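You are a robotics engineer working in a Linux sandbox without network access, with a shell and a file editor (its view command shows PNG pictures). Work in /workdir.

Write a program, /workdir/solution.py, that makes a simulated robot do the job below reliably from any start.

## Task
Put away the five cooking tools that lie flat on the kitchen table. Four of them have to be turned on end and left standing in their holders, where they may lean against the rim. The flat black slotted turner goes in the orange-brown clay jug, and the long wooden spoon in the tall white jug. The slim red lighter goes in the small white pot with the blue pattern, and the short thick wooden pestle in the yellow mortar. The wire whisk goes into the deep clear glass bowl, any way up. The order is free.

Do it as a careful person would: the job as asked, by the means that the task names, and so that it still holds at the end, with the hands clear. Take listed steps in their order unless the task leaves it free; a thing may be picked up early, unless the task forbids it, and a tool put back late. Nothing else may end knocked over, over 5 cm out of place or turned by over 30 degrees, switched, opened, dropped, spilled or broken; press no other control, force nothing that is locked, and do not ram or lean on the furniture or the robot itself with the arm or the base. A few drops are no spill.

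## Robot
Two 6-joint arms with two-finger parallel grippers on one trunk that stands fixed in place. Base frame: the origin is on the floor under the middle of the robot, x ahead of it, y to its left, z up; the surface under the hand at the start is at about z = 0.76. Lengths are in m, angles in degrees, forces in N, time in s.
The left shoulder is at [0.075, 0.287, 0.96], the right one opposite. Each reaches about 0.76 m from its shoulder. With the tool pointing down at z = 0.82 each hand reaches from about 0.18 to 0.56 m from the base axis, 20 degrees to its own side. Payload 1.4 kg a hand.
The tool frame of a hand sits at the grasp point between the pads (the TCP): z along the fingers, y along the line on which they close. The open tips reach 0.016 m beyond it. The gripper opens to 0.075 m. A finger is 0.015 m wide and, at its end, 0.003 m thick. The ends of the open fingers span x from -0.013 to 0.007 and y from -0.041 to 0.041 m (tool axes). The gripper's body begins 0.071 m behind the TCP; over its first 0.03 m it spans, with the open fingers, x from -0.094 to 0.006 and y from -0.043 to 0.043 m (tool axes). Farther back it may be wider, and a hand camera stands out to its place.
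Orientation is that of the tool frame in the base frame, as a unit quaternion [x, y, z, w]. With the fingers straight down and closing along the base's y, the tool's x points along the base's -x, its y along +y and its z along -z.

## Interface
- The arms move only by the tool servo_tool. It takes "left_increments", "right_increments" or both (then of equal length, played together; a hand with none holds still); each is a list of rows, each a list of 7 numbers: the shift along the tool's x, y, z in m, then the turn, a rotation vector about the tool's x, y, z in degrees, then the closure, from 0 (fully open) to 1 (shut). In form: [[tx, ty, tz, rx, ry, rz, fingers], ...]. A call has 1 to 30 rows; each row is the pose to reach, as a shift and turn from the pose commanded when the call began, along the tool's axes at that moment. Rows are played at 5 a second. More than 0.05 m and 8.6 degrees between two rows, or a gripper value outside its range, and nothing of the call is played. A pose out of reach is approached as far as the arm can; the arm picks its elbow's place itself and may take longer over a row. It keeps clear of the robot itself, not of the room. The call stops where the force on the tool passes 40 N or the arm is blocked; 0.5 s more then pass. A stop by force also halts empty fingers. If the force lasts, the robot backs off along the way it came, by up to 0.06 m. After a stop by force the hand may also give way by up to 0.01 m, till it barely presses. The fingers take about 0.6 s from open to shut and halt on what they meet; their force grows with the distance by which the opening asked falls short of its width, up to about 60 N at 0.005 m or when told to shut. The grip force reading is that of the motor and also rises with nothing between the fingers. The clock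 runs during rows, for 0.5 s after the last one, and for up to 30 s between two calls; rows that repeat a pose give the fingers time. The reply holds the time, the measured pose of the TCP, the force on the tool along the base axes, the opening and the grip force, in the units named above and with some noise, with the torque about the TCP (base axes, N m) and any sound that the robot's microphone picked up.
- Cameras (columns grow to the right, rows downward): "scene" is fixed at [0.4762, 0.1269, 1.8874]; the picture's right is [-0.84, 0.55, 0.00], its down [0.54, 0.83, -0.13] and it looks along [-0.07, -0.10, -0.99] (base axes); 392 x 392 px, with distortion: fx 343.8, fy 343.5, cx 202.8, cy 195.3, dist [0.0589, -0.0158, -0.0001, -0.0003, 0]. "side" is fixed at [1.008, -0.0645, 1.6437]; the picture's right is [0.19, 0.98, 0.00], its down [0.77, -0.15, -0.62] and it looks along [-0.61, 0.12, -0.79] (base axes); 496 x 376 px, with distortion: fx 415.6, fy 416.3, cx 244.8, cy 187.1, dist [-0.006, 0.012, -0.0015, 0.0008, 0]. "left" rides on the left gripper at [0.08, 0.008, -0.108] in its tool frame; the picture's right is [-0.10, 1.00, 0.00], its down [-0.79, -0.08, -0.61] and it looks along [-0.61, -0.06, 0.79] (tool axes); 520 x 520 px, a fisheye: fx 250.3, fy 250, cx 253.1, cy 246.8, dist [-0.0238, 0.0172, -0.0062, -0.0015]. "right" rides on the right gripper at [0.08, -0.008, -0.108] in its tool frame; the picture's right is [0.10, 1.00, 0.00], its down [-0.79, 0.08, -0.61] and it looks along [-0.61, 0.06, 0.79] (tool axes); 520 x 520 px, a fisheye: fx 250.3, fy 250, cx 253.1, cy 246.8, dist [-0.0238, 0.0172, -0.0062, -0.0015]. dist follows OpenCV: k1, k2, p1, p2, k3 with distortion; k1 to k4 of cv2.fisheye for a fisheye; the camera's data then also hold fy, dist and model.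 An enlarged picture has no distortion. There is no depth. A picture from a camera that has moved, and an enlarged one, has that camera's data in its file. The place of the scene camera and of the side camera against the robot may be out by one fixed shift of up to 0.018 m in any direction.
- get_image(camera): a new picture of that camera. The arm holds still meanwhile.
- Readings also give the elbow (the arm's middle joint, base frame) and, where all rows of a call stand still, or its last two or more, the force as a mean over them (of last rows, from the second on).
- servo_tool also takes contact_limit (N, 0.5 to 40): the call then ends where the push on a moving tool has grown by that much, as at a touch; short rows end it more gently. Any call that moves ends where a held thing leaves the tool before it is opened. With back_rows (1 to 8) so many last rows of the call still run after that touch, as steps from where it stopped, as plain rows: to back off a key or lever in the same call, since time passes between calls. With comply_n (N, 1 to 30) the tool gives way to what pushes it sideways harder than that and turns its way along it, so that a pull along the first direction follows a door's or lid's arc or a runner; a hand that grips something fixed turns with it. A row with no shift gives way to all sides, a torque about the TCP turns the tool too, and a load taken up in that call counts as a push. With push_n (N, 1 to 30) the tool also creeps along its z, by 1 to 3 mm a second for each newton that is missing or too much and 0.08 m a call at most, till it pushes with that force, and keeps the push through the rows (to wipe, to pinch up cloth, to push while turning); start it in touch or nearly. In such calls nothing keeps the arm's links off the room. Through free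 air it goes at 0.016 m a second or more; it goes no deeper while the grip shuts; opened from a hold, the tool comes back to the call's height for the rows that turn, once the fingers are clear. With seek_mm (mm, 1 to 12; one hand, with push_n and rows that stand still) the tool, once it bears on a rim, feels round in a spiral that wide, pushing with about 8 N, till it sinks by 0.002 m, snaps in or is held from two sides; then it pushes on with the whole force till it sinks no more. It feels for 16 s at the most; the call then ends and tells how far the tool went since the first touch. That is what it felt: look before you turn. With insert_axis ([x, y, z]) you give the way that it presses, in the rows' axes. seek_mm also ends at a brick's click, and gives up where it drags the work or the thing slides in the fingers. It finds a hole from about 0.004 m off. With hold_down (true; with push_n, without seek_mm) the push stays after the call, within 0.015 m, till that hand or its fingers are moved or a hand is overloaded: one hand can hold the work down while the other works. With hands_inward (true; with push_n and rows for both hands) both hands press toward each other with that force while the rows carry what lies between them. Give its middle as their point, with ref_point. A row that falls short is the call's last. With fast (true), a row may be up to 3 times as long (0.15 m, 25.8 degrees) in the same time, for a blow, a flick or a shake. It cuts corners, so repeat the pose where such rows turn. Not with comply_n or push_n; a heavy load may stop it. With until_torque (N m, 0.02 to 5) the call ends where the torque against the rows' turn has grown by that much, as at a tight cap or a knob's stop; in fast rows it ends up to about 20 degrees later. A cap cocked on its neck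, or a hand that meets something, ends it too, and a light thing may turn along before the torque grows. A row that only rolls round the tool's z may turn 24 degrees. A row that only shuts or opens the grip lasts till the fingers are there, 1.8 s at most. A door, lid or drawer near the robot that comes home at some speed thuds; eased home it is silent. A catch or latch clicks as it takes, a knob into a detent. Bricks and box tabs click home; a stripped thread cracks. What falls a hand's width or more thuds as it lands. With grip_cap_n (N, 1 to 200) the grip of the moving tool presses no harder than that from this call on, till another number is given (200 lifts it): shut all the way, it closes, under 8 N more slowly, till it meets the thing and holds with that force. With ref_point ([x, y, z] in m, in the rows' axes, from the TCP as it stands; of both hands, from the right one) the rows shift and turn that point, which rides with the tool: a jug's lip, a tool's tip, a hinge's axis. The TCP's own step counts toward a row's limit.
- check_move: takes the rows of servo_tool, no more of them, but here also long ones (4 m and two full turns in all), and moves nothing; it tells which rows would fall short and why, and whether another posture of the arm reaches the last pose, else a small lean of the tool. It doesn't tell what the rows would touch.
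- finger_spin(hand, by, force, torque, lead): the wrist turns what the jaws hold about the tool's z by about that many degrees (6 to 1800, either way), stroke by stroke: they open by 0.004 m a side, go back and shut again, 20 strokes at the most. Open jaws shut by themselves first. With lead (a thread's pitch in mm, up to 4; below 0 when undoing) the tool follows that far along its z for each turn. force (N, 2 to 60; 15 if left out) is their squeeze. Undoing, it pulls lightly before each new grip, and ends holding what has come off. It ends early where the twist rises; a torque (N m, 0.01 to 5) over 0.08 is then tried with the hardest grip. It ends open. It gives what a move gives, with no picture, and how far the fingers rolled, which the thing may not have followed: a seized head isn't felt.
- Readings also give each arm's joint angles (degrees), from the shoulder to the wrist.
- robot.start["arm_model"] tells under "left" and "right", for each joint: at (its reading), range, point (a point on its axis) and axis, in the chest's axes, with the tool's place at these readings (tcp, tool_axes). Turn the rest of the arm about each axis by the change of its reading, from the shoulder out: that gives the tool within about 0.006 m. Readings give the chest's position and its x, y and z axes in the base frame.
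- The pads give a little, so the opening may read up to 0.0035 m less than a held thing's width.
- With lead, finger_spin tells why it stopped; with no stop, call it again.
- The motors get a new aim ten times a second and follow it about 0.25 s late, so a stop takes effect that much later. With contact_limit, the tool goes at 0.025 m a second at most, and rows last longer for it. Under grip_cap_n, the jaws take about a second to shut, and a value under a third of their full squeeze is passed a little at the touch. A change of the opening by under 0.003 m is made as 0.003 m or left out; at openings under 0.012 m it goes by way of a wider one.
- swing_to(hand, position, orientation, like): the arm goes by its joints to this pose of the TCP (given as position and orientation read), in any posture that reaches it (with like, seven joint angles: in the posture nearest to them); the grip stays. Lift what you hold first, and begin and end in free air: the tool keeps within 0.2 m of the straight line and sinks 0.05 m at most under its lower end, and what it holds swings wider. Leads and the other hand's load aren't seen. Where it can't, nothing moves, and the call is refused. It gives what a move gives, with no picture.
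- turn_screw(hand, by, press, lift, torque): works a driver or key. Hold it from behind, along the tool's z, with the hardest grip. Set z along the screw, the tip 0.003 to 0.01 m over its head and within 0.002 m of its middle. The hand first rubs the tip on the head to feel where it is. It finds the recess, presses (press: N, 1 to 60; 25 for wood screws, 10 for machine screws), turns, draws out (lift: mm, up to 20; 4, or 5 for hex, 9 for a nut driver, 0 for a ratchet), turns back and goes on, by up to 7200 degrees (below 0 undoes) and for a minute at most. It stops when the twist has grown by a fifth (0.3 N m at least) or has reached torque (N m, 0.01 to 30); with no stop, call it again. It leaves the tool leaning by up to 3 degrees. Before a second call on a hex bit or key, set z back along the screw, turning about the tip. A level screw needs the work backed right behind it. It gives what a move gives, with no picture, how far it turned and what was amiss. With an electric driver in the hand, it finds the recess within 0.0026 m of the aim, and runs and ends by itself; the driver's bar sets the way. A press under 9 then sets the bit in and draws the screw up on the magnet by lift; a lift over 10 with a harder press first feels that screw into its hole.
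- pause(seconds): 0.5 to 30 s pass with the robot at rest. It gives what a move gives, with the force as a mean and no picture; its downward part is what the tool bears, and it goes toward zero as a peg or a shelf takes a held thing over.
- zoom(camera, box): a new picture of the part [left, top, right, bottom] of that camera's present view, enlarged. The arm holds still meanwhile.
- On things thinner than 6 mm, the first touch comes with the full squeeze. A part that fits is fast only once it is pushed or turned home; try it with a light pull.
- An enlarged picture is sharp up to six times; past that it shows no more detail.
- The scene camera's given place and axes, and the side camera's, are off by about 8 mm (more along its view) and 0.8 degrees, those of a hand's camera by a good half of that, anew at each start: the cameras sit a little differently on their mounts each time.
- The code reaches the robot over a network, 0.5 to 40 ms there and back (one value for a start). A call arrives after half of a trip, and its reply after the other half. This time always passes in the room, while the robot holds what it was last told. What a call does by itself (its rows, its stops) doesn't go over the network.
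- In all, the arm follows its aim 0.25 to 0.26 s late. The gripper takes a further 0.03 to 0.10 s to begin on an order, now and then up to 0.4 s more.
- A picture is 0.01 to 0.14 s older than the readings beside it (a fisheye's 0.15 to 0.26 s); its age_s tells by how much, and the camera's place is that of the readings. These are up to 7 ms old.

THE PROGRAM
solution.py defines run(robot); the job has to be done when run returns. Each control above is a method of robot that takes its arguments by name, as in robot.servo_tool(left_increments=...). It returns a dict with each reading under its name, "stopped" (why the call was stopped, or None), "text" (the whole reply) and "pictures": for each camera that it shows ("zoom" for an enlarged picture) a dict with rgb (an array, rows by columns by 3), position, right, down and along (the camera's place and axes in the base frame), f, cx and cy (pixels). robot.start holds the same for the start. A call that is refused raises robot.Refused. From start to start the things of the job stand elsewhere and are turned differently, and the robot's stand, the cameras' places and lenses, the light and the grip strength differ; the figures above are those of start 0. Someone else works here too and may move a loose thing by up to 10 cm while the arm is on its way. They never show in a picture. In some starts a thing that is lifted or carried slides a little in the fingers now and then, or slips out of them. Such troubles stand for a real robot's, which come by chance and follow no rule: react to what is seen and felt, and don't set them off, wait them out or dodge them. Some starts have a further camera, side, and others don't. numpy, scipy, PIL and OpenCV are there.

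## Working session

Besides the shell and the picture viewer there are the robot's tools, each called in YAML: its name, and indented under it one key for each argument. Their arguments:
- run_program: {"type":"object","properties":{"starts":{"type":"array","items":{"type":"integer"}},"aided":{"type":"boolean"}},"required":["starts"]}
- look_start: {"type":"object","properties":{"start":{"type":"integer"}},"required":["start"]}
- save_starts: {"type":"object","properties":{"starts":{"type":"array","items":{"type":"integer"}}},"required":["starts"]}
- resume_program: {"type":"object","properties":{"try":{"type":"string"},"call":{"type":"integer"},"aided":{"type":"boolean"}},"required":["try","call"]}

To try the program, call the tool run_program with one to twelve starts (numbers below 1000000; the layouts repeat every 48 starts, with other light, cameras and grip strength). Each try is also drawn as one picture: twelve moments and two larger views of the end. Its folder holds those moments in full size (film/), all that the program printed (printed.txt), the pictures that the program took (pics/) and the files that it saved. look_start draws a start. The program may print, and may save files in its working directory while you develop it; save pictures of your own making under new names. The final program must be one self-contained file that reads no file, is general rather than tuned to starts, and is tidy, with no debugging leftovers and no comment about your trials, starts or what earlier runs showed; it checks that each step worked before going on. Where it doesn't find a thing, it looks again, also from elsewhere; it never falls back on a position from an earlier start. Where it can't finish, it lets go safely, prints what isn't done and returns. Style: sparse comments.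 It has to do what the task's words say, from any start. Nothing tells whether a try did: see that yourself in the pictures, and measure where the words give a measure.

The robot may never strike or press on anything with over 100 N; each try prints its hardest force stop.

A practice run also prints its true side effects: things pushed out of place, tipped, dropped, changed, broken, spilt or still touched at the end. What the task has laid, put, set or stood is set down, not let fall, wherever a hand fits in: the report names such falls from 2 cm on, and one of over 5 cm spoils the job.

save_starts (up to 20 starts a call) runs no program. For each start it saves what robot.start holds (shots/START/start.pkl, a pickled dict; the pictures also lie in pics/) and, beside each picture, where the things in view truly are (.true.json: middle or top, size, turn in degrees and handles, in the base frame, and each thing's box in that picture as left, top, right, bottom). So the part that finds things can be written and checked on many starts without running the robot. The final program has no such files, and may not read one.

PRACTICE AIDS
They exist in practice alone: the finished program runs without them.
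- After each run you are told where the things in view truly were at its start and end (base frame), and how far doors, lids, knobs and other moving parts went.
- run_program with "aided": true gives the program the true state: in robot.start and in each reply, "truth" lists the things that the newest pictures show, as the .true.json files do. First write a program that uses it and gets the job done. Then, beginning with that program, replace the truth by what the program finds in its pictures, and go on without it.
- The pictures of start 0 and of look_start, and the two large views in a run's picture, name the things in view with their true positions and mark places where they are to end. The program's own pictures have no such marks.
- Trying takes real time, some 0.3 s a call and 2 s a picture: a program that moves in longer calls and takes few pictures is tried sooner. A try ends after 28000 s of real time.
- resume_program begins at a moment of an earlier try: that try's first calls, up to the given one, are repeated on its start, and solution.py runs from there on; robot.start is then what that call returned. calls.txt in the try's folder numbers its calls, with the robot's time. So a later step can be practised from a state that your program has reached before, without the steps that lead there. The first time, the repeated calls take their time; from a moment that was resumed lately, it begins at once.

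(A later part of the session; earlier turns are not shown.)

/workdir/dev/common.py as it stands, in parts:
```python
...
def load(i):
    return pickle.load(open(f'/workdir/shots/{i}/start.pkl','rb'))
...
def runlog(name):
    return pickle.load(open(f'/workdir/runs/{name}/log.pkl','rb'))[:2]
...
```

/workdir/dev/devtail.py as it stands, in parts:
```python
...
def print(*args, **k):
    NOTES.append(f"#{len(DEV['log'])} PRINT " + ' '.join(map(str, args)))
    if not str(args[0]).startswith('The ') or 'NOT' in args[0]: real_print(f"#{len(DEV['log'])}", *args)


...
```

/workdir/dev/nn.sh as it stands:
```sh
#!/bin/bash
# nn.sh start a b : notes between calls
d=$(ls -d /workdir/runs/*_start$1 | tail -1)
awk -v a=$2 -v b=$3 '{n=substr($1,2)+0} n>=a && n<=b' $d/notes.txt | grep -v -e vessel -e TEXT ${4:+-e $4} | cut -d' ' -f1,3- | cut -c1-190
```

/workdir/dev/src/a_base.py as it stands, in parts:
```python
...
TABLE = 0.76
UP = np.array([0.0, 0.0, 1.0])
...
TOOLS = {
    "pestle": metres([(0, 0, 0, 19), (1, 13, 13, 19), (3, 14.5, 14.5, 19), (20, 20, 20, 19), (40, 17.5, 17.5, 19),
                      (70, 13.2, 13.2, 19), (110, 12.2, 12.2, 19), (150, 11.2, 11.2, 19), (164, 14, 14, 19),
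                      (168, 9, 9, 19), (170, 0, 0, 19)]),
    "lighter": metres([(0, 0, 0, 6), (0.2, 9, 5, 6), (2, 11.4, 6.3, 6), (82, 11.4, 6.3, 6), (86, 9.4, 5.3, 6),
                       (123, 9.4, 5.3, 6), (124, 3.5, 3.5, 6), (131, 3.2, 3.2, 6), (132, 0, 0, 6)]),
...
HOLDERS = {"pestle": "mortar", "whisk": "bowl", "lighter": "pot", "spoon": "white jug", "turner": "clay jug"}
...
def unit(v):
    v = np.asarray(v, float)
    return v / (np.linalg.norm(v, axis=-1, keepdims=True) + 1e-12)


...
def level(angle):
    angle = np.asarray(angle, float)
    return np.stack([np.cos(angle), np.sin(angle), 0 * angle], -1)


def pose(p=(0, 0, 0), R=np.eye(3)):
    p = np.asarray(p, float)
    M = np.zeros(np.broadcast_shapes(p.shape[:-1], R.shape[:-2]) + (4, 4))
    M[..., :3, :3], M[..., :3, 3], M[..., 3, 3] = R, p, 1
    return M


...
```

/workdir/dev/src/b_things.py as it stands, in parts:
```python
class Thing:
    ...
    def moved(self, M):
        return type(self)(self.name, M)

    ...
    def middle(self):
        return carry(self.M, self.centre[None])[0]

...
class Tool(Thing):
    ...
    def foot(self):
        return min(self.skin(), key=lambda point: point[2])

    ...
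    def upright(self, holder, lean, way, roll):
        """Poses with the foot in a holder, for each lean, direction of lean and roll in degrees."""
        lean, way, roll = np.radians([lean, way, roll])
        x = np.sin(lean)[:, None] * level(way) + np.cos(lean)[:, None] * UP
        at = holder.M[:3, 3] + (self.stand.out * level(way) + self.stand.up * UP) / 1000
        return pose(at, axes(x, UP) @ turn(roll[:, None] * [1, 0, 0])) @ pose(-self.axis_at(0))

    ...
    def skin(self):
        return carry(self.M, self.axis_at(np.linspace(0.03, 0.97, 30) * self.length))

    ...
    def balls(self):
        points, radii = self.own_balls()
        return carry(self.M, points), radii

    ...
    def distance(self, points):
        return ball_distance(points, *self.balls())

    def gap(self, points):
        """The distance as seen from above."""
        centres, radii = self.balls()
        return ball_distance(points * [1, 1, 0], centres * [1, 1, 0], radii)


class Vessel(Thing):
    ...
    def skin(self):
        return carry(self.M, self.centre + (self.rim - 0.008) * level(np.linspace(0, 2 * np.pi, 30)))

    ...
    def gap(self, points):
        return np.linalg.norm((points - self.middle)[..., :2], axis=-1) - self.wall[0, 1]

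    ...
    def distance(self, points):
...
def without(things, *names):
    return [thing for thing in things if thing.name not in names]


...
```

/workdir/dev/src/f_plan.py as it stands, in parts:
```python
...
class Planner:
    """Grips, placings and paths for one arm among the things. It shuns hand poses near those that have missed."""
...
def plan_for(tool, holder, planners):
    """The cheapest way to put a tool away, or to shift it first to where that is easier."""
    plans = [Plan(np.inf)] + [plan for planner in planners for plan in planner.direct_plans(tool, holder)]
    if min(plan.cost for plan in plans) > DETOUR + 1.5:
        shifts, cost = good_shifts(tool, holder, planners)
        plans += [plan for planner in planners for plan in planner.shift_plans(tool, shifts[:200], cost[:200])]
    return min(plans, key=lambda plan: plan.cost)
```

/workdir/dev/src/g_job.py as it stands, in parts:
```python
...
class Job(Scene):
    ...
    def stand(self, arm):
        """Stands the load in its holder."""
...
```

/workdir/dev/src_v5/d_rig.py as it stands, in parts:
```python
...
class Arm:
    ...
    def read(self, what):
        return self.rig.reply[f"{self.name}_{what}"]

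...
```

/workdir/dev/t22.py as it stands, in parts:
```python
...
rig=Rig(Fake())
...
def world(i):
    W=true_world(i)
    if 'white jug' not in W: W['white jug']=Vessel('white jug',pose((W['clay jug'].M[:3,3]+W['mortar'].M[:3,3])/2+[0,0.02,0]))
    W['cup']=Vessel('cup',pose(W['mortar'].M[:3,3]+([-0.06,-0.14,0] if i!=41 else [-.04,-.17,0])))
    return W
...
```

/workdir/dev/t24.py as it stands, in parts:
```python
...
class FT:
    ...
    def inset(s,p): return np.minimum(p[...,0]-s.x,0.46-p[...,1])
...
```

View /workdir/runs/023_start540/film.png

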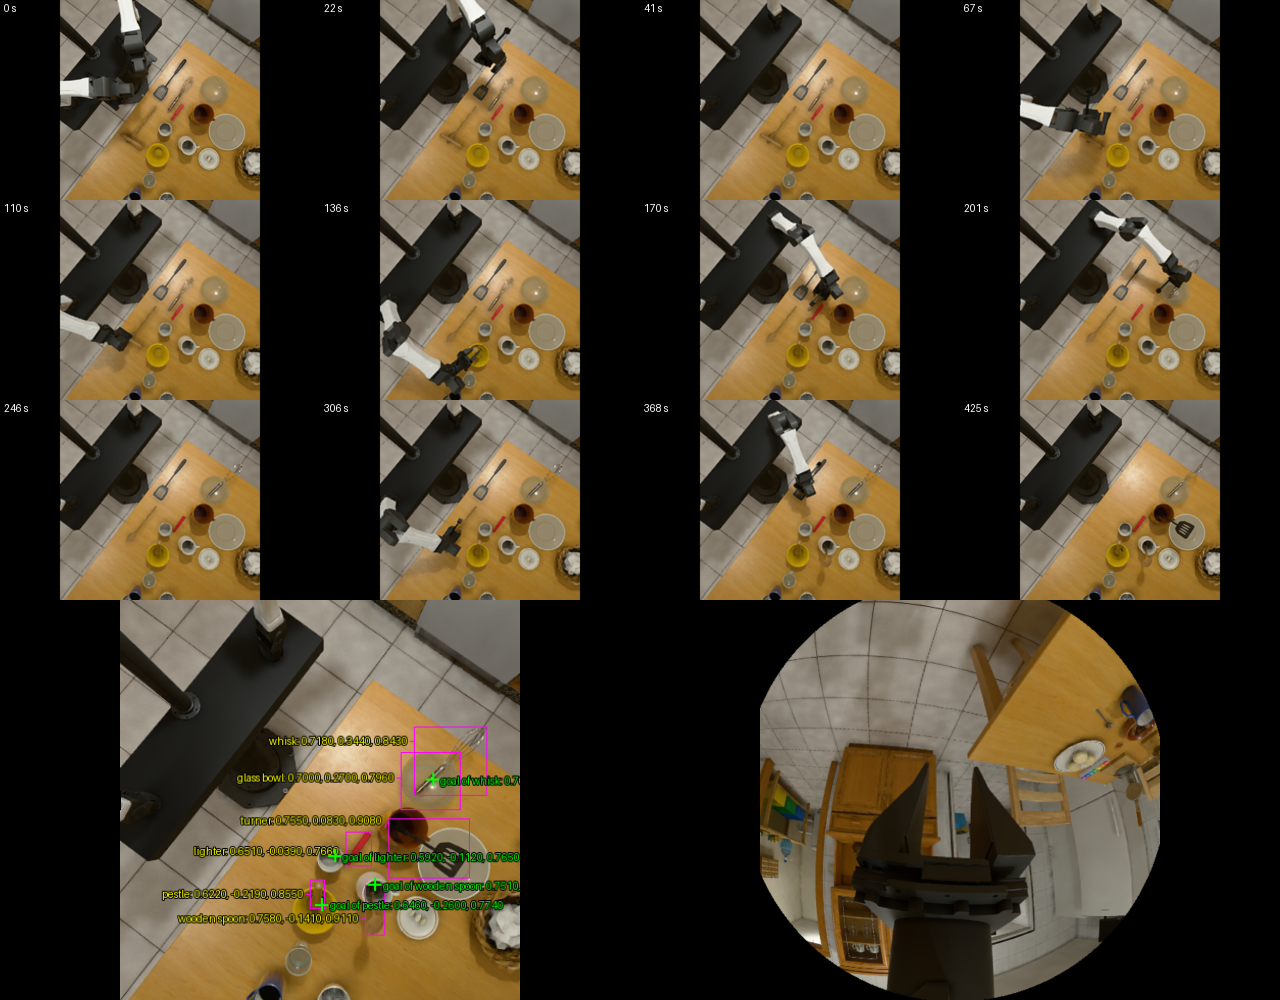

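```bash
cd /workdir/dev; ./nn.sh 529 88 165 route | grep -v -e bias -e review| cut -c1-175 | tail -32; echo; ./nn.sh 556 55 112 route | grep -v -e bias | cut -c1-175
```

```text
#92 track pestle 0.193 (0.246 0.150 0.113) [pestle mid [ 0.508 -0.41   0.778] x [-0.523 -0.852  0.003] err [-1  2  2] true yaw -31.0 tilt 92]
#123 search spoon (0.585 0.436 0.409 0.391 0.386 0.337) ([spoon mid [ 0.457 -0.182  0.768] x [-0.048 -0.999 -0.   ] err [ 2 -2  0] true yaw -93.0 tilt 13])
#123 plan pestle 0.085 right [ 0.13  -0.175  0.    -1.     0.   ] 0
#129 track pestle 0.202 (0.225 0.117 0.095) [pestle mid [ 0.51  -0.415  0.775] x [-0.493 -0.87  -0.006] err [ 1 -3 -1] true yaw -31.0 tilt 92]
#130 descend 0.835 [ 1.217  0.267 -0.072]
#131 descend 0.800 [ 2.8 -0.6  3.6]
#132 descend 0.788 [-0.356  0.703 -1.459]
#133 descend 0.780 [0.808 0.195 0.221]
#134 shut 0.023 0.023
#139 gauge (0.324 0.317) [-3.2 -1.2 -0.9  3.1  0.3 -5.5] [pestle mid [ 0.504 -0.415  0.816] x [-0.503 -0.864  0.016] err [-4 -4 -5] true yaw -30.0 tilt 92]
#139 placing 0.185 [-0.    -0.375  0.927] [-0.    -0.375  0.927]
#144 track mortar 0.385 (0.382 0.086 0.083) [mortar mid [ 0.741 -0.264  0.847] x [ 0.995  0.104 -0.   ]]
#144 gauge (0.412 0.348) [-6.9  2.9  0.5 -2.   0.9 -2.9] [pestle mid [ 0.741 -0.302  0.991] x [ 0.04  -0.386  0.922] err [ 1 -3 -4] true yaw 87.0 tilt 22]
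#144 placing 1.020 [-0.    -0.375  0.927] [-0.    -0.375  0.927]
#146 descend 0.983 [0.66  0.658 2.318]
#147 descend 0.954 [0.72  0.981 0.871]
#148 descend 0.925 [ 1.549 -1.246  0.635]
#152 gauge (0.434 0.337) [-2.88  -0.072  0.531  2.664  0.866 -1.235] [pestle mid [ 0.744 -0.298  0.885] x [ 0.001 -0.371  0.929] err [ 1 -2 -2] true yaw 78.0 tilt 22]
#153 descend 0.909 [-1.2  4.1 -9.9]
#154 descend 0.897 [-0.896 -1.511  1.673]
#155 descend 0.891 [ 1.9 -0.6  9.8]
#163 left 0.257 [pestle mid [ 0.755 -0.298  0.853] x [ 0.249 -0.671  0.698] err [9 0 8] true yaw 84.0 tilt 47]

#58 review morta=0.412 clay =0.503 white=0.446 pot=0.498 bowl=0.302 turne=0.620 light=0.584 whisk=0.412 spoon=0.415 pestl=0.270
#58 plan pestle 2.690 right [ 0.145 -0.349  0.     1.     2.   ] 0
#64 track pestle 0.280 (0.289 0.180 0.175) [pestle mid [ 0.46  -0.298  0.782] x [-0.997 -0.077  0.01 ] err [-6  4 -1] true yaw -84.0 tilt 87]
#65 descend 0.838 [-5.1 -0.5 -3.1]
#66 descend 0.803 [4.7 0.7 3.1]
#67 descend 0.791 [0.465 0.124 0.235]
#68 descend 0.783 [-0.514  0.003 -0.558]
#69 shut 0.023 0.023
#74 gauge (0.481 0.382) [ 1.4 -2.3 -0.1 -2.1 -1.9  3.8] [pestle mid [ 0.453 -0.297  0.83 ] x [-0.994 -0.067  0.085] err [-6  4  1] true yaw -85.0 tilt 85]
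#74 placing 0.600 [-0.375  0.     0.927] [-0.375  0.     0.927]
#80 track mortar 0.396 (0.407 0.146 0.055) [mortar mid [ 0.66  -0.247  0.846] x [ 0.997 -0.082  0.   ]]
#80 gauge (0.006 0.090 -0.008 -0.056 0.054 -0.085 0.084 -0.024 0.120 0.022 0.112 0.014 0.068 -0.187) [ -6.4 -57.9  -1.9  -2.9   2.3  -4.4] [pestle mid [ 0.625 -0.187  1.016] x
#80 placing 3.372 [-0.509 -0.012  0.861] [-0.375  0.     0.927]
#85 track mortar 0.493 (0.492 0.078 0.039) [mortar mid [ 0.66  -0.247  0.846] x [ 0.996 -0.084  0.   ]]
#85 gauge (0.418 0.298) [ 2.9  1.1  1.  -2.9  3.3  2.8] [pestle mid [ 0.605 -0.248  0.955] x [-0.493 -0.006  0.87 ] err [-4  4  1] true yaw -166.0 tilt 30]
#85 placing 0.749 [-0.509 -0.012  0.861] [-0.375  0.     0.927]
#87 descend 1.000 [ 1.6 -0.5 19.5]
#88 descend 0.975 [-1.1 -0.8 -4.3]
#89 descend 0.950 [ 0.826 -0.556  0.097]
#93 gauge (0.430 0.346) [ 1.931  0.323 -0.042 -0.561 -0.867  0.104] [pestle mid [ 0.625 -0.249  0.882] x [-0.377  0.009  0.926] err [-6  5  2] true yaw -171.0 tilt 22]
#94 descend 0.937 [ 0.786 -0.869  0.092]
#95 descend 0.925 [ 3.  -0.1  3.8]
#96 descend 0.919 [4.3 0.1 8.8]
#104 left 0.434 [pestle mid [ 0.625 -0.256  0.846] x [-0.726 -0.101  0.68 ] err [-4  4  1] true yaw 157.0 tilt 47]
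```

```bash
cd /workdir/dev; cat ends.py; cat > t58.py <<'E'
from ev import *
import glob,os,re
rows=[]
for d in sorted(glob.glob('/workdir/runs/0*_start*')):
    b=int(os.path.basename(d)[:3])
    if b<int(sys.argv[1]) or not os.path.exists(d+'/log.pkl'): continue
    start,log,E=pickle.load(open(d+'/log.pkl','rb'))
    L=[i for i,e in enumerate(E) if e['tag']=='leave pestle']
    if not L: continue
    lv=E[L[0]]; g=E[L[0]-1]
    if 'pestle' not in g['truth'] or g['tag']!='gauge pestle': continue
    a=[i for i in(0,1) if g['arms'][i]['load']][0]; nm=('left','right')[a]
    tp=g['truth']['pestle']; mo=g['truth']['mortar'] if 'mortar' in g['truth'] else None
    mt=[t for _,_,_,o in [(0,0,0,start)]+log for t in o.get('truth') or [] if t['name'].startswith('mortar') and 'top' in t]
    mc=np.array(mt[-1]['top']) if mt else g['known']['mortar'][:3,3]
    T=g['arms'][a]['M']@g['arms'][a]['load'][1]; x=T[:3,0]; way=unit(x*[1,1,0]); 
    calls=[(k,c) for k,c in enumerate(log[g['k']-3:lv['k']],g['k']-3) if c[0] in('servo_tool','pause')]
    P=[np.array(c[3][nm+'_position']) for k,c in calls]; O=[c[3][nm+'_opening'] for k,c in calls]; F=[c[3][nm+'_ft_force'][2] for k,c in calls]
    rel=[i for i,o in enumerate(O) if o>O[0]+0.002][0]
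    tilt=np.radians(tp['tilt']); foot=np.array(tp['centre'])-0.085*(np.sin(tilt)*way+np.cos(tilt)*UP)+P[rel-1]-P[0]
    off=foot-mc; hz=g['arms'][a]['M'][:3,2]; st=np.linalg.inv(g['arms'][a]['load'][1])[0,3]
    fin=lv['truth']['pestle']['tilt']; end=E[-1]['truth']['pestle']['tilt']
    print(f"{os.path.basename(d)[:3]}:{d.split('start')[1]:>4} fin {fin:2.0f} end {end:2.0f} lean {tp['tilt']:2.0f} out {off@way*1000:4.0f} side {off@np.cross(UP,way)*1000:4.0f} z {(foot[2]-TABLE)*1000:3.0f} st {st*1000:.0f} y.way {abs(g['arms'][a]['M'][:3,1]@way):.2f} z.way {hz@way:5.2f} dz",np.round(np.diff([p[2] for p in P[:rel+2]])*1000).astype(int),'F',np.round(F[:rel+2]).astype(int),'dxy',np.round((P[rel+1]-P[rel-1])@way*1000))
E
OMP_NUM_THREADS=1 python3 t58.py 18 | sort -k3,3n
```

```text
# judges end states from aided logs
from common import *
import sys
H={'pestle':'mortar_goal','lighter':'lighter pot_goal','wooden spoon':'milk jug_goal','turner':'clay jug_goal','whisk':'glass bowl'}
for d in sorted(sum([glob.glob('/workdir/runs/'+a+'*') for a in sys.argv[1:]],[])):
    st,log=runlog(d.split('/')[-1]); T={}
    for n,t,kw,o in log:
        for t in o.get('truth') or []: T[t['name']+('' if 'centre' in t else '_goal')]=t
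    print(d.split('/')[-1],' '.join(f"{n[-7:]} {np.hypot(*(np.array(T[n]['centre'][:2])-T[h].get('top',T[h].get('centre'))[:2]))*1000:.0f}/{T[n]['centre'][2]}" for n,h in H.items()),'tilt',T['pestle']['tilt'],T['lighter']['tilt'])Traceback (most recent call last):
  File "/workdir/dev/t58.py", line 6, in <module>
    if b<int(sys.argv[1]) or not os.path.exists(d+'/log.pkl'): continue
             ^^^
NameError: name 'sys' is not defined. Did you forget to import 'sys'?
```

```bash
cd /workdir/dev; sed -i 's/import glob,os,re/import glob,os,re,sys/' t58.py; OMP_NUM_THREADS=1 python3 t58.py 18 | sed 's/: */:/' | sort -k3,3n
```

```text
019:401 fin 27 end 27 lean 23 out    5 side   -1 z  22 st 131 y.way 0.88 z.way  0.25 dz [-13 -11   0   0  -2  -2] F [1 1 2 4 2 0 1] dxy -0.0
019:404 fin 27 end 27 lean 23 out    3 side    4 z  23 st 133 y.way 0.91 z.way  0.11 dz [-14  -9   0   0   0   0] F [1 1 1 1 1 1 1] dxy -0.0
020:438 fin 27 end 27 lean 22 out   12 side   -1 z  34 st 143 y.way 0.89 z.way  0.24 dz [-11  -2  -1   1   0   0] F [2 2 2 4 1 2 1] dxy 0.0
021:483 fin 27 end 27 lean 23 out    8 side    1 z  34 st 149 y.way 0.83 z.way  0.40 dz [-14   0   0   0   0] F [1 1 1 1 1 2] dxy 0.0
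018:3030 fin 28 end 28 lean 23 out    7 side   -1 z  35 st 134 y.way 0.85 z.way  0.34 dz [-10  -3   0   1  -2  -1] F [1 2 3 6 1 1 2] dxy -0.0
021:506 fin 28 end 28 lean 22 out    4 side   -4 z  38 st 146 y.way 0.83 z.way  0.23 dz [-9 -1  0 -4  0] F [0 1 3 1 1 0] dxy 2.0
018:3036 fin 29 end 29 lean 22 out   -1 side    5 z  48 st 149 y.way 0.91 z.way -0.32 dz [-6 -4  0 -2 -5] F [0 0 2 2 1 0] dxy 2.0
018:42 fin 29 end 29 lean 22 out   -1 side   -2 z  51 st 146 y.way 0.89 z.way  0.03 dz [ 0 -1  0  0 -1] F [-1 -1  0 -1  0 -1] dxy -0.0
021:485 fin 29 end 29 lean 23 out    2 side    1 z  38 st 146 y.way 0.79 z.way  0.15 dz [-4  0  0 -1 -1] F [-1  0  4  1  0  1] dxy 0.0
023:537 fin 29 end 29 lean 22 out    6 side    4 z  32 st 148 y.way 0.85 z.way  0.26 dz [-11  -3   0   0  -3   0] F [1 2 2 4 2 1 1] dxy 1.0
018:18 fin 30 end 30 lean 22 out   -0 side    1 z  37 st 146 y.way 0.89 z.way -0.08 dz [-11  -1   0  -1   0] F [-2  0  0  1  0  0] dxy 1.0
018:344 fin 30 end 30 lean 22 out   -2 side   -3 z  39 st 142 y.way 0.79 z.way  0.18 dz [-10   0   0   1   0] F [1 0 3 0 0 0] dxy -1.0
020:433 fin 30 end 30 lean 22 out    6 side    5 z  31 st 126 y.way 0.85 z.way  0.30 dz [-13  -3   0   0   0   0] F [2 1 2 2 1 1 1] dxy 1.0
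020:443 fin 30 end 30 lean 22 out    3 side   -3 z  38 st 144 y.way 0.84 z.way  0.23 dz [-13  -2   0   0   0] F [0 1 3 2 0 1] dxy 0.0
020:447 fin 30 end 30 lean 22 out    1 side    0 z  37 st 146 y.way 0.73 z.way  0.37 dz [-3  0  0  0] F [ 0  0 -1  0  1] dxy -1.0
021:505 fin 30 end 30 lean 22 out    1 side   -3 z  37 st 145 y.way 0.83 z.way  0.16 dz [-7 -2  0  0  0] F [1 2 1 2 1 2] dxy -0.0
018:24 fin 31 end 31 lean 22 out    7 side    4 z  51 st 136 y.way 0.86 z.way  0.30 dz [1 1 1 1 0] F [-2 -2  1 -2 -1 -2] dxy 0.0
018:40 fin 31 end 31 lean 22 out    0 side   -3 z  38 st 152 y.way 0.87 z.way  0.02 dz [-5  0  0  1] F [-1  1  1  0  0] dxy 1.0
019:397 fin 31 end 31 lean 23 out    5 side   -2 z  26 st 146 y.way 0.86 z.way  0.05 dz [-19  -1   0   1   0] F [2 1 0 0 1 1] dxy -1.0
020:441 fin 31 end 31 lean 22 out    1 side    4 z  42 st 122 y.way 0.84 z.way  0.34 dz [ 1  1 -1  0  0] F [-1 -1  0 -1  1  0] dxy 0.0
021:509 fin 31 end 31 lean 22 out   -0 side   -9 z  41 st 148 y.way 0.74 z.way  0.37 dz [-11  -1   0  -1   0] F [0 0 2 1 0 2] dxy -0.0
021:511 fin 31 end 31 lean 21 out   -1 side   -2 z  42 st 147 y.way 0.86 z.way  0.12 dz [-8 -2 -1  0 -3  0] F [1 0 1 2 1 1 0] dxy 2.0
022:517 fin 31 end 31 lean 23 out   10 side   -2 z  39 st 155 y.way 0.81 z.way  0.25 dz [-8 -1  0  0  0  0] F [ 0 -2  1  2  0  0  1] dxy 1.0
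022:518 fin 31 end 31 lean 20 out    4 side    1 z  32 st 148 y.way 0.92 z.way -0.33 dz [-7 -5  0  0  0] F [0 3 4 2 1 1] dxy -0.0
022:524 fin 31 end 31 lean 21 out    3 side   -3 z  48 st 145 y.way 0.65 z.way  0.46 dz [-2  0  0  0] F [ 0  0 -1  0 -1] dxy 0.0
023:573 fin 31 end 31 lean 22 out   -0 side    0 z  36 st 142 y.way 0.89 z.way -0.05 dz [-10  -1   0   0   0] F [-1  1  0  0  0  1] dxy 1.0
018:4062 fin 32 end 32 lean 22 out    2 side   -0 z  46 st 144 y.way 0.73 z.way  0.35 dz [-1 -1  0  0 -1] F [-1  0  2  0 -1 -1] dxy 0.0
019:403 fin 32 end 32 lean 21 out    6 side   -4 z  20 st 146 y.way 0.28 z.way  0.68 dz [-17 -10  -2   0  -1   0] F [1 1 2 4 3 2 1] dxy -0.0
020:434 fin 32 end 32 lean 22 out    2 side   -2 z  39 st 145 y.way 0.80 z.way  0.31 dz [-3  0  1  0] F [0 1 0 0 1] dxy 0.0
022:521 fin 32 end 32 lean 21 out    4 side   10 z  38 st 146 y.way 0.93 z.way -0.17 dz [-7 -1  0  1  0] F [-2  0  1  0  0  0] dxy -1.0
023:540 fin 32 end 32 lean 22 out    0 side   -0 z  54 st 146 y.way 0.80 z.way  0.28 dz [ 0 -1  0  0  0] F [ 0 -1  0 -2 -1 -1] dxy 1.0
019:391 fin 33 end 33 lean 22 out    1 side    1 z  21 st 146 y.way 0.89 z.way  0.01 dz [-18  -7  -4   0   0   0] F [0 1 0 0 0 1 1] dxy 0.0
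019:398 fin 33 end 33 lean 21 out    1 side   -0 z  19 st 148 y.way 0.92 z.way -0.34 dz [-20  -8  -8  -1   0   0   0] F [1 0 1 1 2 2 1 1] dxy 0.0
021:484 fin 33 end 33 lean 22 out    1 side   -2 z  40 st 147 y.way 0.73 z.way  0.37 dz [-3 -1  0  0 -2] F [0 0 1 0 0 0] dxy 0.0
021:503 fin 33 end 33 lean 22 out   -1 side   -0 z  42 st 148 y.way 0.82 z.way  0.10 dz [-1  0  2  0] F [-2  0  0 -2  1] dxy -2.0
022:513 fin 33 end 33 lean 21 out    2 side   -5 z  29 st 145 y.way 0.83 z.way  0.23 dz [-11  -1   0  -1   0] F [1 0 3 1 0 0] dxy 1.0
022:516 fin 33 end 33 lean 22 out   -1 side    2 z  50 st 142 y.way 0.79 z.way  0.26 dz [-4  0 -1 -1] F [-1  1  0  0  1] dxy 1.0
023:539 fin 33 end 33 lean 22 out    1 side    2 z  36 st 144 y.way 0.89 z.way -0.45 dz [-10  -1   0  -1   0] F [1 2 4 1 2 1] dxy 0.0
023:568 fin 33 end 33 lean 23 out   -5 side   -0 z  36 st 149 y.way 0.85 z.way  0.07 dz [-8 -2  1  0  0] F [0 1 2 0 0 0] dxy -0.0
023:526 fin 34 end 34 lean 22 out    1 side   -3 z  41 st 144 y.way 0.88 z.way  0.04 dz [ 0 -1  0  0  0] F [-1  0  0  1 -1  0] dxy 0.0
020:448 fin 35 end 35 lean 22 out    2 side   -2 z  37 st 149 y.way 0.78 z.way  0.30 dz [-6 -1  1 -2 -2] F [0 2 4 2 1 0] dxy 1.0
020:440 fin 36 end 36 lean 22 out    1 side    4 z  40 st 148 y.way 0.79 z.way  0.29 dz [-6  0  0 -2  0] F [-1  0  3  2  0  0] dxy -1.0
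022:515 fin 36 end 36 lean 20 out    1 side   -2 z  44 st 147 y.way 0.87 z.way  0.21 dz [ 0 -2  0  0  0] F [ 0 -2 -1 -4 -1 -1] dxy 1.0
022:512 fin 39 end 39 lean 23 out   -2 side   -3 z  46 st 147 y.way 0.76 z.way  0.33 dz [ 2 -2 -6  6] F [-1  0 -2 -1  0] dxy -0.0
019:406 fin 41 end 41 lean 21 out   -2 side    3 z  20 st 149 y.way 0.89 z.way  0.12 dz [-18  -9   0   0   0   0] F [1 0 0 1 1 2 1] dxy 1.0
019:405 fin 46 end 46 lean 19 out    3 side    0 z  31 st 159 y.way 0.58 z.way  0.54 dz [-16  -8  -4   1   0   0] F [-1  0  0  1 -2 -1 -1] dxy 0.0
023:529 fin 47 end 47 lean 22 out    6 side    8 z  50 st 128 y.way 0.77 z.way  0.46 dz [0 2 0 0 0] F [ 0  1  1 -1  1  0] dxy 0.0
023:556 fin 47 end 47 lean 22 out   -2 side    3 z  32 st 156 y.way 0.91 z.way -0.39 dz [-8 -1  0 -1 -1] F [1 2 5 0 0 1] dxy 3.0
```

```bash
cd /workdir/dev; ./nn.sh 537 112 152 route | grep -v -e bias -e review| cut -c1-175; echo; ./nn.sh 556 160 300 route | grep -v -e bias -e descend | cut -c1-200; ./nn.sh 556 480 600 route | grep -v -e bias -e descend | cut -c1-200
```

```text
#114 track whisk 0.396 (0.360 0.222 0.144) [whisk mid [0.543 0.248 0.781] x [ 0.002 -1.     0.003] err [13 -2 -6] true yaw -90.0 tilt 0]
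#115 descend 0.834 [-0.926 -0.28  -1.387]
#116 descend 0.799 [-1.553 -0.916  0.369]
#118 near whisk 0.302
#119 descend 0.787 [ 0.073 -0.615 -2.994]
#120 descend 0.779 [ 0.261 -0.603  0.596]
#121 shut 0.020 0.019
#126 gauge (0.367 0.300) [-4.4 -0.8  0.3 -0.8 -0.7 -2.7] [whisk mid [0.538 0.248 0.824] x [ 0.009 -1.     0.018] err [13 -3 -7] true yaw -90.0 tilt 2]
#126 placing 0.868 [ 0.656 -0.656  0.375] [ 0.656 -0.656  0.375]
#131 track bowl 0.372 (0.370 -0.003) [bowl mid [0.707 0.367 0.83 ] x [ 0.999 -0.04   0.   ]]
#131 gauge (0.372 0.284) [-4.6 -0.1 -0.8  1.3  0.2  0.5] [whisk mid [0.745 0.318 0.952] x [ 0.657 -0.664  0.356] err [20 -2 -3] true yaw -44.0 tilt 42]
#131 placing 2.378 [ 0.656 -0.656  0.375] [ 0.656 -0.656  0.375]
#133 descend 0.889 [ 3.5 -0.8 20.6]
#134 nudge 15.232
#135 descend 0.863 [-0.247 -0.685 -2.925]
#139 gauge (0.331 0.259) [-7.2 -0.7 -0.2  0.4  0.6 -1.2] [whisk mid [0.751 0.317 0.879] x [ 0.653 -0.655  0.38 ] err [20 -1 -4] true yaw -44.0 tilt 47]
#140 descend 0.850 [2.101 1.829 1.604]
#141 descend 0.838 [ 0.399  0.039 -1.142]
#142 descend 0.832 [-0.04   0.162  1.069]
#143 descend 0.826 [-0.198 -0.448  0.563]
#150 left 0.271 [whisk mid [0.742 0.305 0.845] x [ 0.576 -0.71   0.404] err [12 -1 -1] true yaw -50.0 tilt 25]

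#165 gauge (0.369 0.296) [-1.656 -0.641 -0.063 -0.711 -0.275 -1.017] [whisk mid [0.65  0.436 0.882] x [-0.01   0.924  0.381] err [-4  5 -5] true yaw 90.0 tilt 34]
#175 left 0.388 [whisk mid [0.663 0.449 0.841] x [0.039 0.907 0.42 ] err [-6  6 -5] true yaw 86.0 tilt 25]
#184 review morta=0.499 clay =0.501 white=0.446 pot=0.500 bowl=0.374 turne=0.618 light=0.584 spoon=0.428 pestl=0.541 whisk=0.368
#184 standing 0.392 [whisk mid [0.662 0.453 0.837] x [0.005 0.931 0.365] err [-7 10 -9] true yaw 86.0 tilt 25]
#184 search whisk (0.201 0.548) ([whisk mid [ 0.46  -0.182  0.78 ] x [ 0.044 -0.999 -0.001] err [-209 -625  -66] true yaw 86.0 tilt 25])
#184 plan lighter 13.514 left [0.018 0.349 0.14  1.    3.   ] None
#190 track lighter 0.555 (0.566 0.394 0.388) [lighter mid [0.588 0.019 0.766] x [ 0.006 -1.     0.002] err [-7  2  0] true yaw 0.0 tilt 90]
#194 near lighter 0.515
#197 shut 0.023 0.021
#202 gauge (0.492 0.381) [-3.5 -0.5 -0.4  0.2  0.3 -2.2] [lighter mid [0.581 0.019 0.806] x [-0.003 -1.     0.001] err [-7  1 -1] true yaw -1.0 tilt 90]
#202 lay 180 4.478
#203 STOPPED stopped in row 5 (left hand): the held thing left the tool; the commanded pose is now the measured one
#203 Trying again: the left arm stopped: stopped in row 5 (left hand): the held thing left the tool; the commanded pose is now the measured one
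#215 review morta=0.501 clay =0.502 white=0.450 pot=0.500 bowl=0.385 turne=0.620 spoon=0.429 pestl=0.541 whisk=0.392
#237 search lighter (0.636 0.517 0.463 0.387 0.329) ([lighter mid [0.598 0.032 0.767] x [-0.002 -1.     0.001] err [-8  2  1] true yaw 0.0 tilt 90])
#237 plan lighter 16.806 left [0.018 0.349 0.14  1.    3.   ] None
#243 track lighter 0.555 (0.582 0.428 0.327) [lighter mid [0.598 0.032 0.766] x [-0.005 -1.     0.002] err [-8  2  0] true yaw 0.0 tilt 90]
#247 near lighter 0.497
#250 shut 0.023 0.021
#255 gauge (0.529 0.400) [-4.3 -1.6 -0.8  1.4  0.4 -2.7] [lighter mid [0.594 0.031 0.821] x [-0.022 -0.999  0.023] err [-7  2 -1] true yaw -2.0 tilt 90]
#255 lay 180 4.353
#257 STOPPED stopped in row 13 (left hand): the held thing left the tool; the commanded pose is now the measured one
#257 Trying again: the left arm stopped: stopped in row 13 (left hand): the held thing left the tool; the commanded pose is now the measured one
#269 review morta=0.503 clay =0.499 white=0.449 pot=0.499 bowl=0.389 turne=0.605 spoon=0.431 pestl=0.540 whisk=0.393
#507 search lighter () ()
#515 review morta=0.504 clay =0.512 white=0.423 pot=0.497 bowl=0.387 pestl=0.542 whisk=0.388 spoon=0.441 turne=0.354
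#537 search lighter (0.318) ([lighter mid [0.494 0.185 0.765] x [-0.561 -0.828  0.001] err [-12  -3  -6] true yaw 31.0 tilt 90])
#537 plan lighter 1.117 left [ 0.118  0.     0.    -1.     1.   ] 0
#543 track lighter 0.255 (0.272 0.245 0.125) [lighter mid [0.494 0.185 0.765] x [-0.567 -0.824  0.002] err [-12  -3  -6] true yaw 31.0 tilt 90]
#547 near lighter 0.177
#550 shut 0.019 0.011
#555 gauge (0.102 0.047 -0.054 -0.043 -0.092 0.078 -0.123 0.095 -0.072 0.089 -0.210 0.079 0.013 -0.043) [ 4.6 -0.9  1.3 -0.1 -3.5 -1.3] [lighter mid [0.484 0.191 0.809] x [-0.545 -0.838  0.0
#555 placing 0.846 [ 0.135 -0.135  0.982] [ 0.135 -0.135  0.982]
#560 track pot 0.156 (0.170) [pot mid [ 0.574 -0.089  0.855] x [ 1.    -0.029  0.   ]]
#560 gauge (0.177 0.129 -0.104 -0.001 -0.064 0.010 -0.075 0.025 -0.109 0.012 -0.063 -0.031 -0.034 -0.063) [ 2.214  1.09  -0.493 -0.347 -0.103  2.983] [lighter mid [ 0.571 -0.09   0.984] x [ 
#560 placing 1.422 [0.191 0.    0.982] [0.191 0.    0.982]
#565 track pot 0.255 (0.244) [pot mid [ 0.574 -0.09   0.855] x [ 1.    -0.026  0.   ]]
#565 gauge (0.181 0.056 0.009 -0.001 -0.041 0.011 -0.008 0.063 -0.037 0.055 -0.164 0.044 -0.089 0.045) [-0.7  2.   0.3 -0.5 -0.4 -4.5] [lighter mid [ 0.589 -0.09   0.979] x [ 0.215 -0.019  0
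#565 placing 0.989 [ 0.135 -0.135  0.982] [ 0.135 -0.135  0.982]
#573 gauge (0.146 0.206) [ 0.4  5.1 -0.4  4.3 -8.1 12.6] [lighter mid [ 0.564 -0.096  0.865] x [ 0.216 -0.163  0.963] err [-17 -11  10] true yaw 159.0 tilt 170]
#583 left 0.341 [lighter mid [ 0.573 -0.102  0.832] x [-0.293 -0.401  0.868] err [-9  0  8] true yaw 155.0 tilt 149]
#593 review morta=0.503 clay =0.514 white=0.423 pot=0.448 bowl=0.384 pestl=0.542 whisk=0.385 spoon=0.441 turne=0.354 light=0.398
#593 standing 0.488 [lighter mid [ 0.573 -0.102  0.831] x [-0.32  -0.368  0.873] err [-9  0  7] true yaw 155.0 tilt 149]
#593 search lighter (0.683) ([lighter mid [ 0.573 -0.102  0.831] x [-0.32  -0.368  0.873] err [-9  0  7] true yaw 155.0 tilt 149])
#593 The pestle is in the mortar.
#593 The whisk is in the bowl.
#593 The lighter is in the pot.
#593 The spoon is in the white jug.
#593 The turner is in the clay jug.
#593 end
```

```bash
cd /workdir/dev; cat > t59.py <<'E'
# shifts of vessels over time, from aided logs
from common import *
import sys
for d in sorted(sum([glob.glob('/workdir/runs/'+a+'*') for a in sys.argv[1:]],[])):
    st,log=runlog(d.split('/')[-1]); T={}; out=[]
    for k,(n,t,kw,o) in enumerate(log):
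        for t in o.get('truth') or []:
            nm=t['name']
            if 'centre' not in t: nm+='_g'
            p=np.array(t.get('centre',t.get('top')))
            if nm in T:
                dp=np.hypot(*(p-T[nm][0])[:2])*1000; dy=(t['yaw']-T[nm][1]+180)%360-180
                tool=nm in('pestle','lighter','wooden spoon','turner','whisk')
                if (not tool and (dp>2.5 or abs(dy)>2)) or (tool and dp>40 and abs(dy)<3 and abs(p[2]-T[nm][0][2])<0.004 and p[2]<0.79): out.append(f"#{k+1} {nm} {dp:.0f}mm {dy:.0f}d")
            T[nm]=(p,t['yaw'])
    if out: print(d.split('/')[-1],'; '.join(out))
E
python3 t59.py 01[1289] 02
```

```text
011_start295 #80 walnut 52mm -72d; #389 garlic clove 21mm 0d; #390 garlic clove 21mm 0d; #390 garlic clove 21mm 0d; #391 garlic clove 21mm 0d; #391 garlic clove 21mm 0d; #392 garlic clove 21mm 0d; #392 garlic clove 21mm 0d; #393 garlic clove 21mm 0d; #393 garlic clove 21mm 0d; #394 garlic clove 21mm 0d; #394 garlic clove 21mm 0d; #395 garlic clove 21mm 0d; #395 garlic clove 21mm 0d; #396 garlic clove 21mm 0d; #396 garlic clove 21mm 0d; #397 garlic clove 21mm 0d; #397 garlic clove 21mm 0d; #398 garlic clove 21mm 0d; #398 garlic clove 21mm 0d; #399 garlic clove 21mm 0d; #399 garlic clove 21mm 0d; #400 garlic clove 21mm 0d; #400 garlic clove 21mm 0d; #401 garlic clove 21mm 0d; #401 garlic clove 21mm 0d; #402 garlic clove 21mm 0d; #402 garlic clove 21mm 0d; #403 garlic clove 21mm 0d; #403 garlic clove 21mm 0d; #404 garlic clove 21mm 0d; #404 garlic clove 21mm 0d; #405 garlic clove 21mm 0d; #405 garlic clove 21mm 0d; #406 garlic clove 21mm 0d; #406 garlic clove 21mm 0d; #407 garlic clove 21mm 0d; #407 garlic clove 21mm 0d; #408 garlic clove 21mm 0d; #408 garlic clove 21mm 0d; #409 garlic clove 21mm 0d; #409 garlic clove 21mm 0d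; #410 garlic clove 21mm 0d; #410 garlic clove 21mm 0d; #411 garlic clove 21mm 0d; #411 garlic clove 21mm 0d; #412 garlic clove 21mm 0d; #412 garlic clove 21mm 0d; #413 garlic clove 21mm 0d; #413 garlic clove 21mm 0d; #446 garlic clove 21mm 0d; #448 garlic clove 21mm 0d; #449 garlic clove 21mm 0d; #449 garlic clove 21mm 0d; #450 garlic clove 21mm 0d; #450 garlic clove 21mm 0d; #451 garlic clove 21mm 0d; #451 garlic clove 21mm 0d; #452 garlic clove 21mm 0d; #452 garlic clove 21mm 0d; #453 garlic clove 21mm 0d; #453 garlic clove 21mm 0d; #454 garlic clove 21mm 0d; #454 garlic clove 21mm 0d; #455 garlic clove 21mm 0d; #455 garlic clove 21mm 0d; #456 garlic clove 21mm 0d; #456 garlic clove 21mm 0d; #457 garlic clove 21mm 0d; #457 garlic clove 21mm 0d; #458 garlic clove 21mm 0d; #458 garlic clove 21mm 0d; #459 garlic clove 21mm 0d; #459 garlic clove 21mm 0d; #460 garlic clove 21mm 0d; #460 garlic clove 21mm 0d; #461 garlic clove 21mm 0d; #461 garlic clove 21mm 0d; #462 garlic clove 21mm 0d; #462 garlic clove 21mm 0d; #463 garlic clove 21mm 0d; #463 garlic clove 21mm 0d; #464 garlic clove 21mm 0d; #464 garlic clove 21mm 0d; #465 garlic clove 21mm 0d; #465 garlic clove 21mm 0d; #466 garlic clove 21mm 0d; #466 garlic clove 21mm 0d
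011_start299 #256 garlic clove 21mm 0d; #257 garlic clove 21mm 0d; #257 garlic clove 21mm 0d; #258 garlic clove 21mm 0d; #258 garlic clove 21mm 0d; #259 garlic clove 21mm 0d; #259 garlic clove 21mm 0d; #260 garlic clove 21mm 0d; #260 garlic clove 21mm 0d; #261 garlic clove 21mm 0d; #261 garlic clove 21mm 0d; #262 garlic clove 21mm 0d; #262 garlic clove 21mm 0d; #263 garlic clove 21mm 0d; #263 garlic clove 21mm 0d; #264 garlic clove 21mm 0d; #264 garlic clove 21mm 0d; #265 garlic clove 21mm 0d; #265 garlic clove 21mm 0d; #266 garlic clove 21mm 0d; #266 garlic clove 21mm 0d; #267 garlic clove 21mm 0d; #267 garlic clove 21mm 0d; #268 garlic clove 21mm 0d; #268 garlic clove 21mm 0d; #269 garlic clove 21mm 0d; #269 garlic clove 21mm 0d; #270 garlic clove 21mm 0d; #270 garlic clove 21mm 0d; #271 garlic clove 21mm 0d; #271 garlic clove 21mm 0d; #272 garlic clove 21mm 0d; #272 garlic clove 21mm 0d; #273 garlic clove 21mm 0d; #273 garlic clove 21mm 0d; #274 garlic clove 21mm 0d; #274 garlic clove 21mm 0d; #275 garlic clove 21mm 0d; #275 garlic clove 21mm 0d; #341 clay jug_g 3mm 0d; #341 clay jug 26mm 0d; #341 garlic clove 21mm 0d; #346 clay jug_g 4mm -1d; #346 clay jug 27mm -1d; #437 garlic clove 21mm 0d; #438 garlic clove 21mm 0d; #438 garlic clove 21mm 0d; #439 garlic clove 21mm 0d; #439 garlic clove 21mm 0d; #440 garlic clove 21mm 0d; #440 garlic clove 21mm 0d; #441 garlic clove 21mm 0d; #441 garlic clove 21mm 0d; #442 garlic clove 21mm 0d; #442 garlic clove 21mm 0d; #443 garlic clove 21mm 0d; #443 garlic clove 21mm 0d; #444 garlic clove 21mm 0d; #444 garlic clove 21mm 0d; #445 garlic clove 21mm 0d; #445 garlic clove 21mm 0d; #446 garlic clove 21mm 0d; #446 garlic clove 21mm 0d; #447 garlic clove 21mm 0d; #447 garlic clove 21mm 0d; #448 garlic clove 21mm 0d; #448 garlic clove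 21mm 0d; #449 garlic clove 21mm 0d; #449 garlic clove 21mm 0d; #450 garlic clove 21mm 0d; #450 garlic clove 21mm 0d; #451 garlic clove 21mm 0d; #451 garlic clove 21mm 0d; #452 garlic clove 21mm 0d; #452 garlic clove 21mm 0d; #453 garlic clove 21mm 0d; #453 garlic clove 21mm 0d; #454 garlic clove 21mm 0d; #454 garlic clove 21mm 0d; #455 garlic clove 21mm 0d; #455 garlic clove 21mm 0d; #456 garlic clove 21mm 0d; #456 garlic clove 21mm 0dTraceback (most recent call last):
  File "/workdir/dev/t59.py", line 5, in <module>
    st,log=runlog(d.split('/')[-1]); T={}; out=[]
           ~~~~~~^^^^^^^^^^^^^^^^^^
  File "/workdir/dev/common.py", line 54, in runlog
    return pickle.load(open(f'/workdir/runs/{name}/log.pkl','rb'))[:2]
                       ~~~~^^^^^^^^^^^^^^^^^^^^^^^^^^^^^^^^^^^^^^
FileNotFoundError: [Errno 2] No such file or directory: '/workdir/runs/011_start316/log.pkl'
```

```bash
cd /workdir/dev; python3 - <<'E'
s=open('t59.py').read()
s=s.replace("    st,log=runlog","    if not os.path.exists(d+'/log.pkl'): continue\n    st,log=runlog").replace("import sys","import sys,os")
s=s.replace("            if 'centre' not in t: nm+='_g'\n","            if nm not in ('pestle','lighter','wooden spoon','turner','whisk','mortar','glass bowl','clay jug','milk jug','lighter pot','blue and white pot','mug','water glass'): continue\n            if 'centre' not in t: nm+='_g'\n            elif nm in('clay jug','milk jug','mortar','blue and white pot'): continue\n")
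s=s.replace("'; '.join(out)","'; '.join(out)[:200]")
open('t59.py','w').write(s)
E
python3 t59.py 01[1289] 02
```

```text
011_start299 #341 clay jug_g 3mm 0d; #346 clay jug_g 4mm -1d
011_start322 #166 lighter 51mm 0d
012_start308 #173 whisk 67mm -1d
012_start346 #237 lighter 74mm 0d
018_start3030 #153 whisk 75mm 0d
018_start344 #245 lighter pot_g 2mm -4d
018_start40 #135 whisk 55mm 0d
019_start401 #177 glass bowl 64mm -2d; #178 glass bowl 7mm 0d; #265 lighter pot_g 3mm 3d; #282 lighter pot_g 4mm 2d
019_start405 #244 milk jug_g 4mm -1d; #245 milk jug_g 5mm -7d
020_start438 #256 lighter 62mm 1d
021_start484 #131 whisk 69mm -2d
022_start516 #130 glass bowl 63mm 1d; #131 glass bowl 11mm 0d
022_start518 #141 whisk 57mm 0d
023_start537 #146 glass bowl 14mm -8d
023_start539 #187 lighter 53mm 1d
023_start540 #165 lighter 59mm 0d
023_start573 #351 glass bowl 5mm -6d
```

```bash
cd /workdir/dev; cat t22.py | head -30; cat > t60.py <<'E'
# feasibility after a person has moved a thing
from t24 import *
name=sys.argv[2]; tool=name if name in TOOLS else [k for k,v in HOLDERS.items() if v==name][0]
for i in range(int(sys.argv[1]),48,2):
    W0=world(i); tb=FT(W0); rng=np.random.default_rng(i); o=[]
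    for n in HOLDERS:
        if n==tool: break
        way=unit(W0[HOLDERS[n]].middle*[1,1,0]-[0.075,0,0]); W0[n]=W0[n].moved(W0[n].upright(W0[HOLDERS[n]],[W0[n].stand.rest],[np.degrees(np.arctan2(way[1],way[0]))+(60 if n=='whisk' else 150)],[0])[0])
    for rep in range(200):
        if len(o)==int(sys.argv[3]): break
        W=dict(W0); d=rng.uniform(0.05,0.1)*level(rng.uniform(0,7)); t=W[name]=W[name].moved(pose(d)@W[name].M)
        others=without(W.values(),name)
        pts,r=t.balls() if name in TOOLS else (t.skin(),0.008)
        if min((x.distance(pts+h*UP)-r).min() for x in others for h in ((0,0.02,0.04) if name in TOOLS else (0,-0.03,-0.055)))<0.008 or any(x.gap(t.middle)<0 for x in without(others,*TOOLS)) or tb.inset(pts).min()<0: continue
        Ps=[Planner(a,list(W.values()),tb,[]) for a in rig.arms]
        p=plan_for(W[tool],W[HOLDERS[tool]],Ps)
        o.append(f"{p.cost:.0f}"+(f"({t.middle[0]:.3f},{t.middle[1]:.3f})" if p.cost>28 else ''))
    print(i,' '.join(o),flush=True)
E
export OMP_NUM_THREADS=1; (timeout 560 python3 t60.py 0 lighter 4 > /tmp/a0.txt &  timeout 560 python3 t60.py 1 lighter 4 > /tmp/a1.txt; wait); sort -n /tmp/a0.txt /tmp/a1.txt | tr '\n' ';'
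```

```text
from dv import *
import sys
class Fake:
    def __init__(s): s.start=load(0)
rig=Rig(Fake())
rig.reply=dict(rig.reply)
def setq(a,q):
    M=a.chain.forward(np.array(q,float))[0]; rig.reply[a.name+'_position']=M[:3,3]; rig.reply[a.name+'_orientation']=Rot.from_matrix(M[:3,:3]).as_quat()
for a in rig.arms: setq(a,PARK)
def world(i):
    W=true_world(i)
    if 'white jug' not in W: W['white jug']=Vessel('white jug',pose((W['clay jug'].M[:3,3]+W['mortar'].M[:3,3])/2+[0,0.02,0]))
    W['cup']=Vessel('cup',pose(W['mortar'].M[:3,3]+([-0.06,-0.14,0] if i!=41 else [-.04,-.17,0])))
    return W
if __name__=='__main__':
  for i in range(int(sys.argv[1]),48,2):
    W=world(i); o=f'{i:2d}'; t0=time.time()
    for n in ['pestle','spoon','turner','whisk','lighter']:
        res=[]
        for a in rig.arms:
            P=Planner(a,list(W.values())); tool=W[n]; holder=W[HOLDERS[n][0]]
            for si,stand in enumerate(STANDS[n]):
                G,gc=P.grips(tool,stand[4],0.024); pl=P.placings(tool,holder,stand); best=np.inf; bk=None
                for k in np.argsort(gc)[:40]:
                    if gc[k]>=best: break
                    M,A,c=P.put(tool.moved(inverse(G[k])@tool.M),holder,stand,pl)
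                    if c+gc[k]<best: best=c+gc[k]; bk=gc[k]
                res.append((best,gc.min() if len(gc) else np.inf))
        o+=f' {n[:3]} '+' '.join((f'{c:4.1f}' if c<np.inf else '   g' if g==np.inf else '   p') for c,g in res)+' |'
        if n=='pestle': del W[n]
0 3 5 4 2;1 6 5 6 7;2 4 8 9 9;3 8 14 inf(0.625,0.052) 4;4 5 3 7 6;5 5 4 6 5;6 4 4 6 4;7 5 20 4 5;8 5 5 6 9;9 6 7 17 19;10 9 18 17 28(0.623,-0.015);11 5 17 4 6;12 21 14 11 11;13 5 1 3 4;14 1 5 24 5;15 10 12 1 4;16 4 5 21 11;17 2 3 5 5;18 5 5 15 8;19 6 4 4 5;20 4 5 18 5;21 15 5 10 8;22 12 10 5 12;23 13 5 4 5;24 4 5 4 5;25 15 2 4 4;26 5 11 13 12;27 2 4 7 6;28 8 6 7 8;29 4 4 5 6;30 5 19 4 21;31 4 13 4 12;32 6 5 5 5;33 5 4 7 5;34 10 11 10 6;35 4 22 8 1;36 4 4 5 10;37 15 6 14 8;38 6 5 5 20;39 5 6 7 11;40 21 6 22 8;41 22 4 4 4;42 4 14 5 7;43 11 5 5 5;44 6 4 4 10;45 4 5 8 4;46 8 25 19 5;47 22 3 23 9;
```

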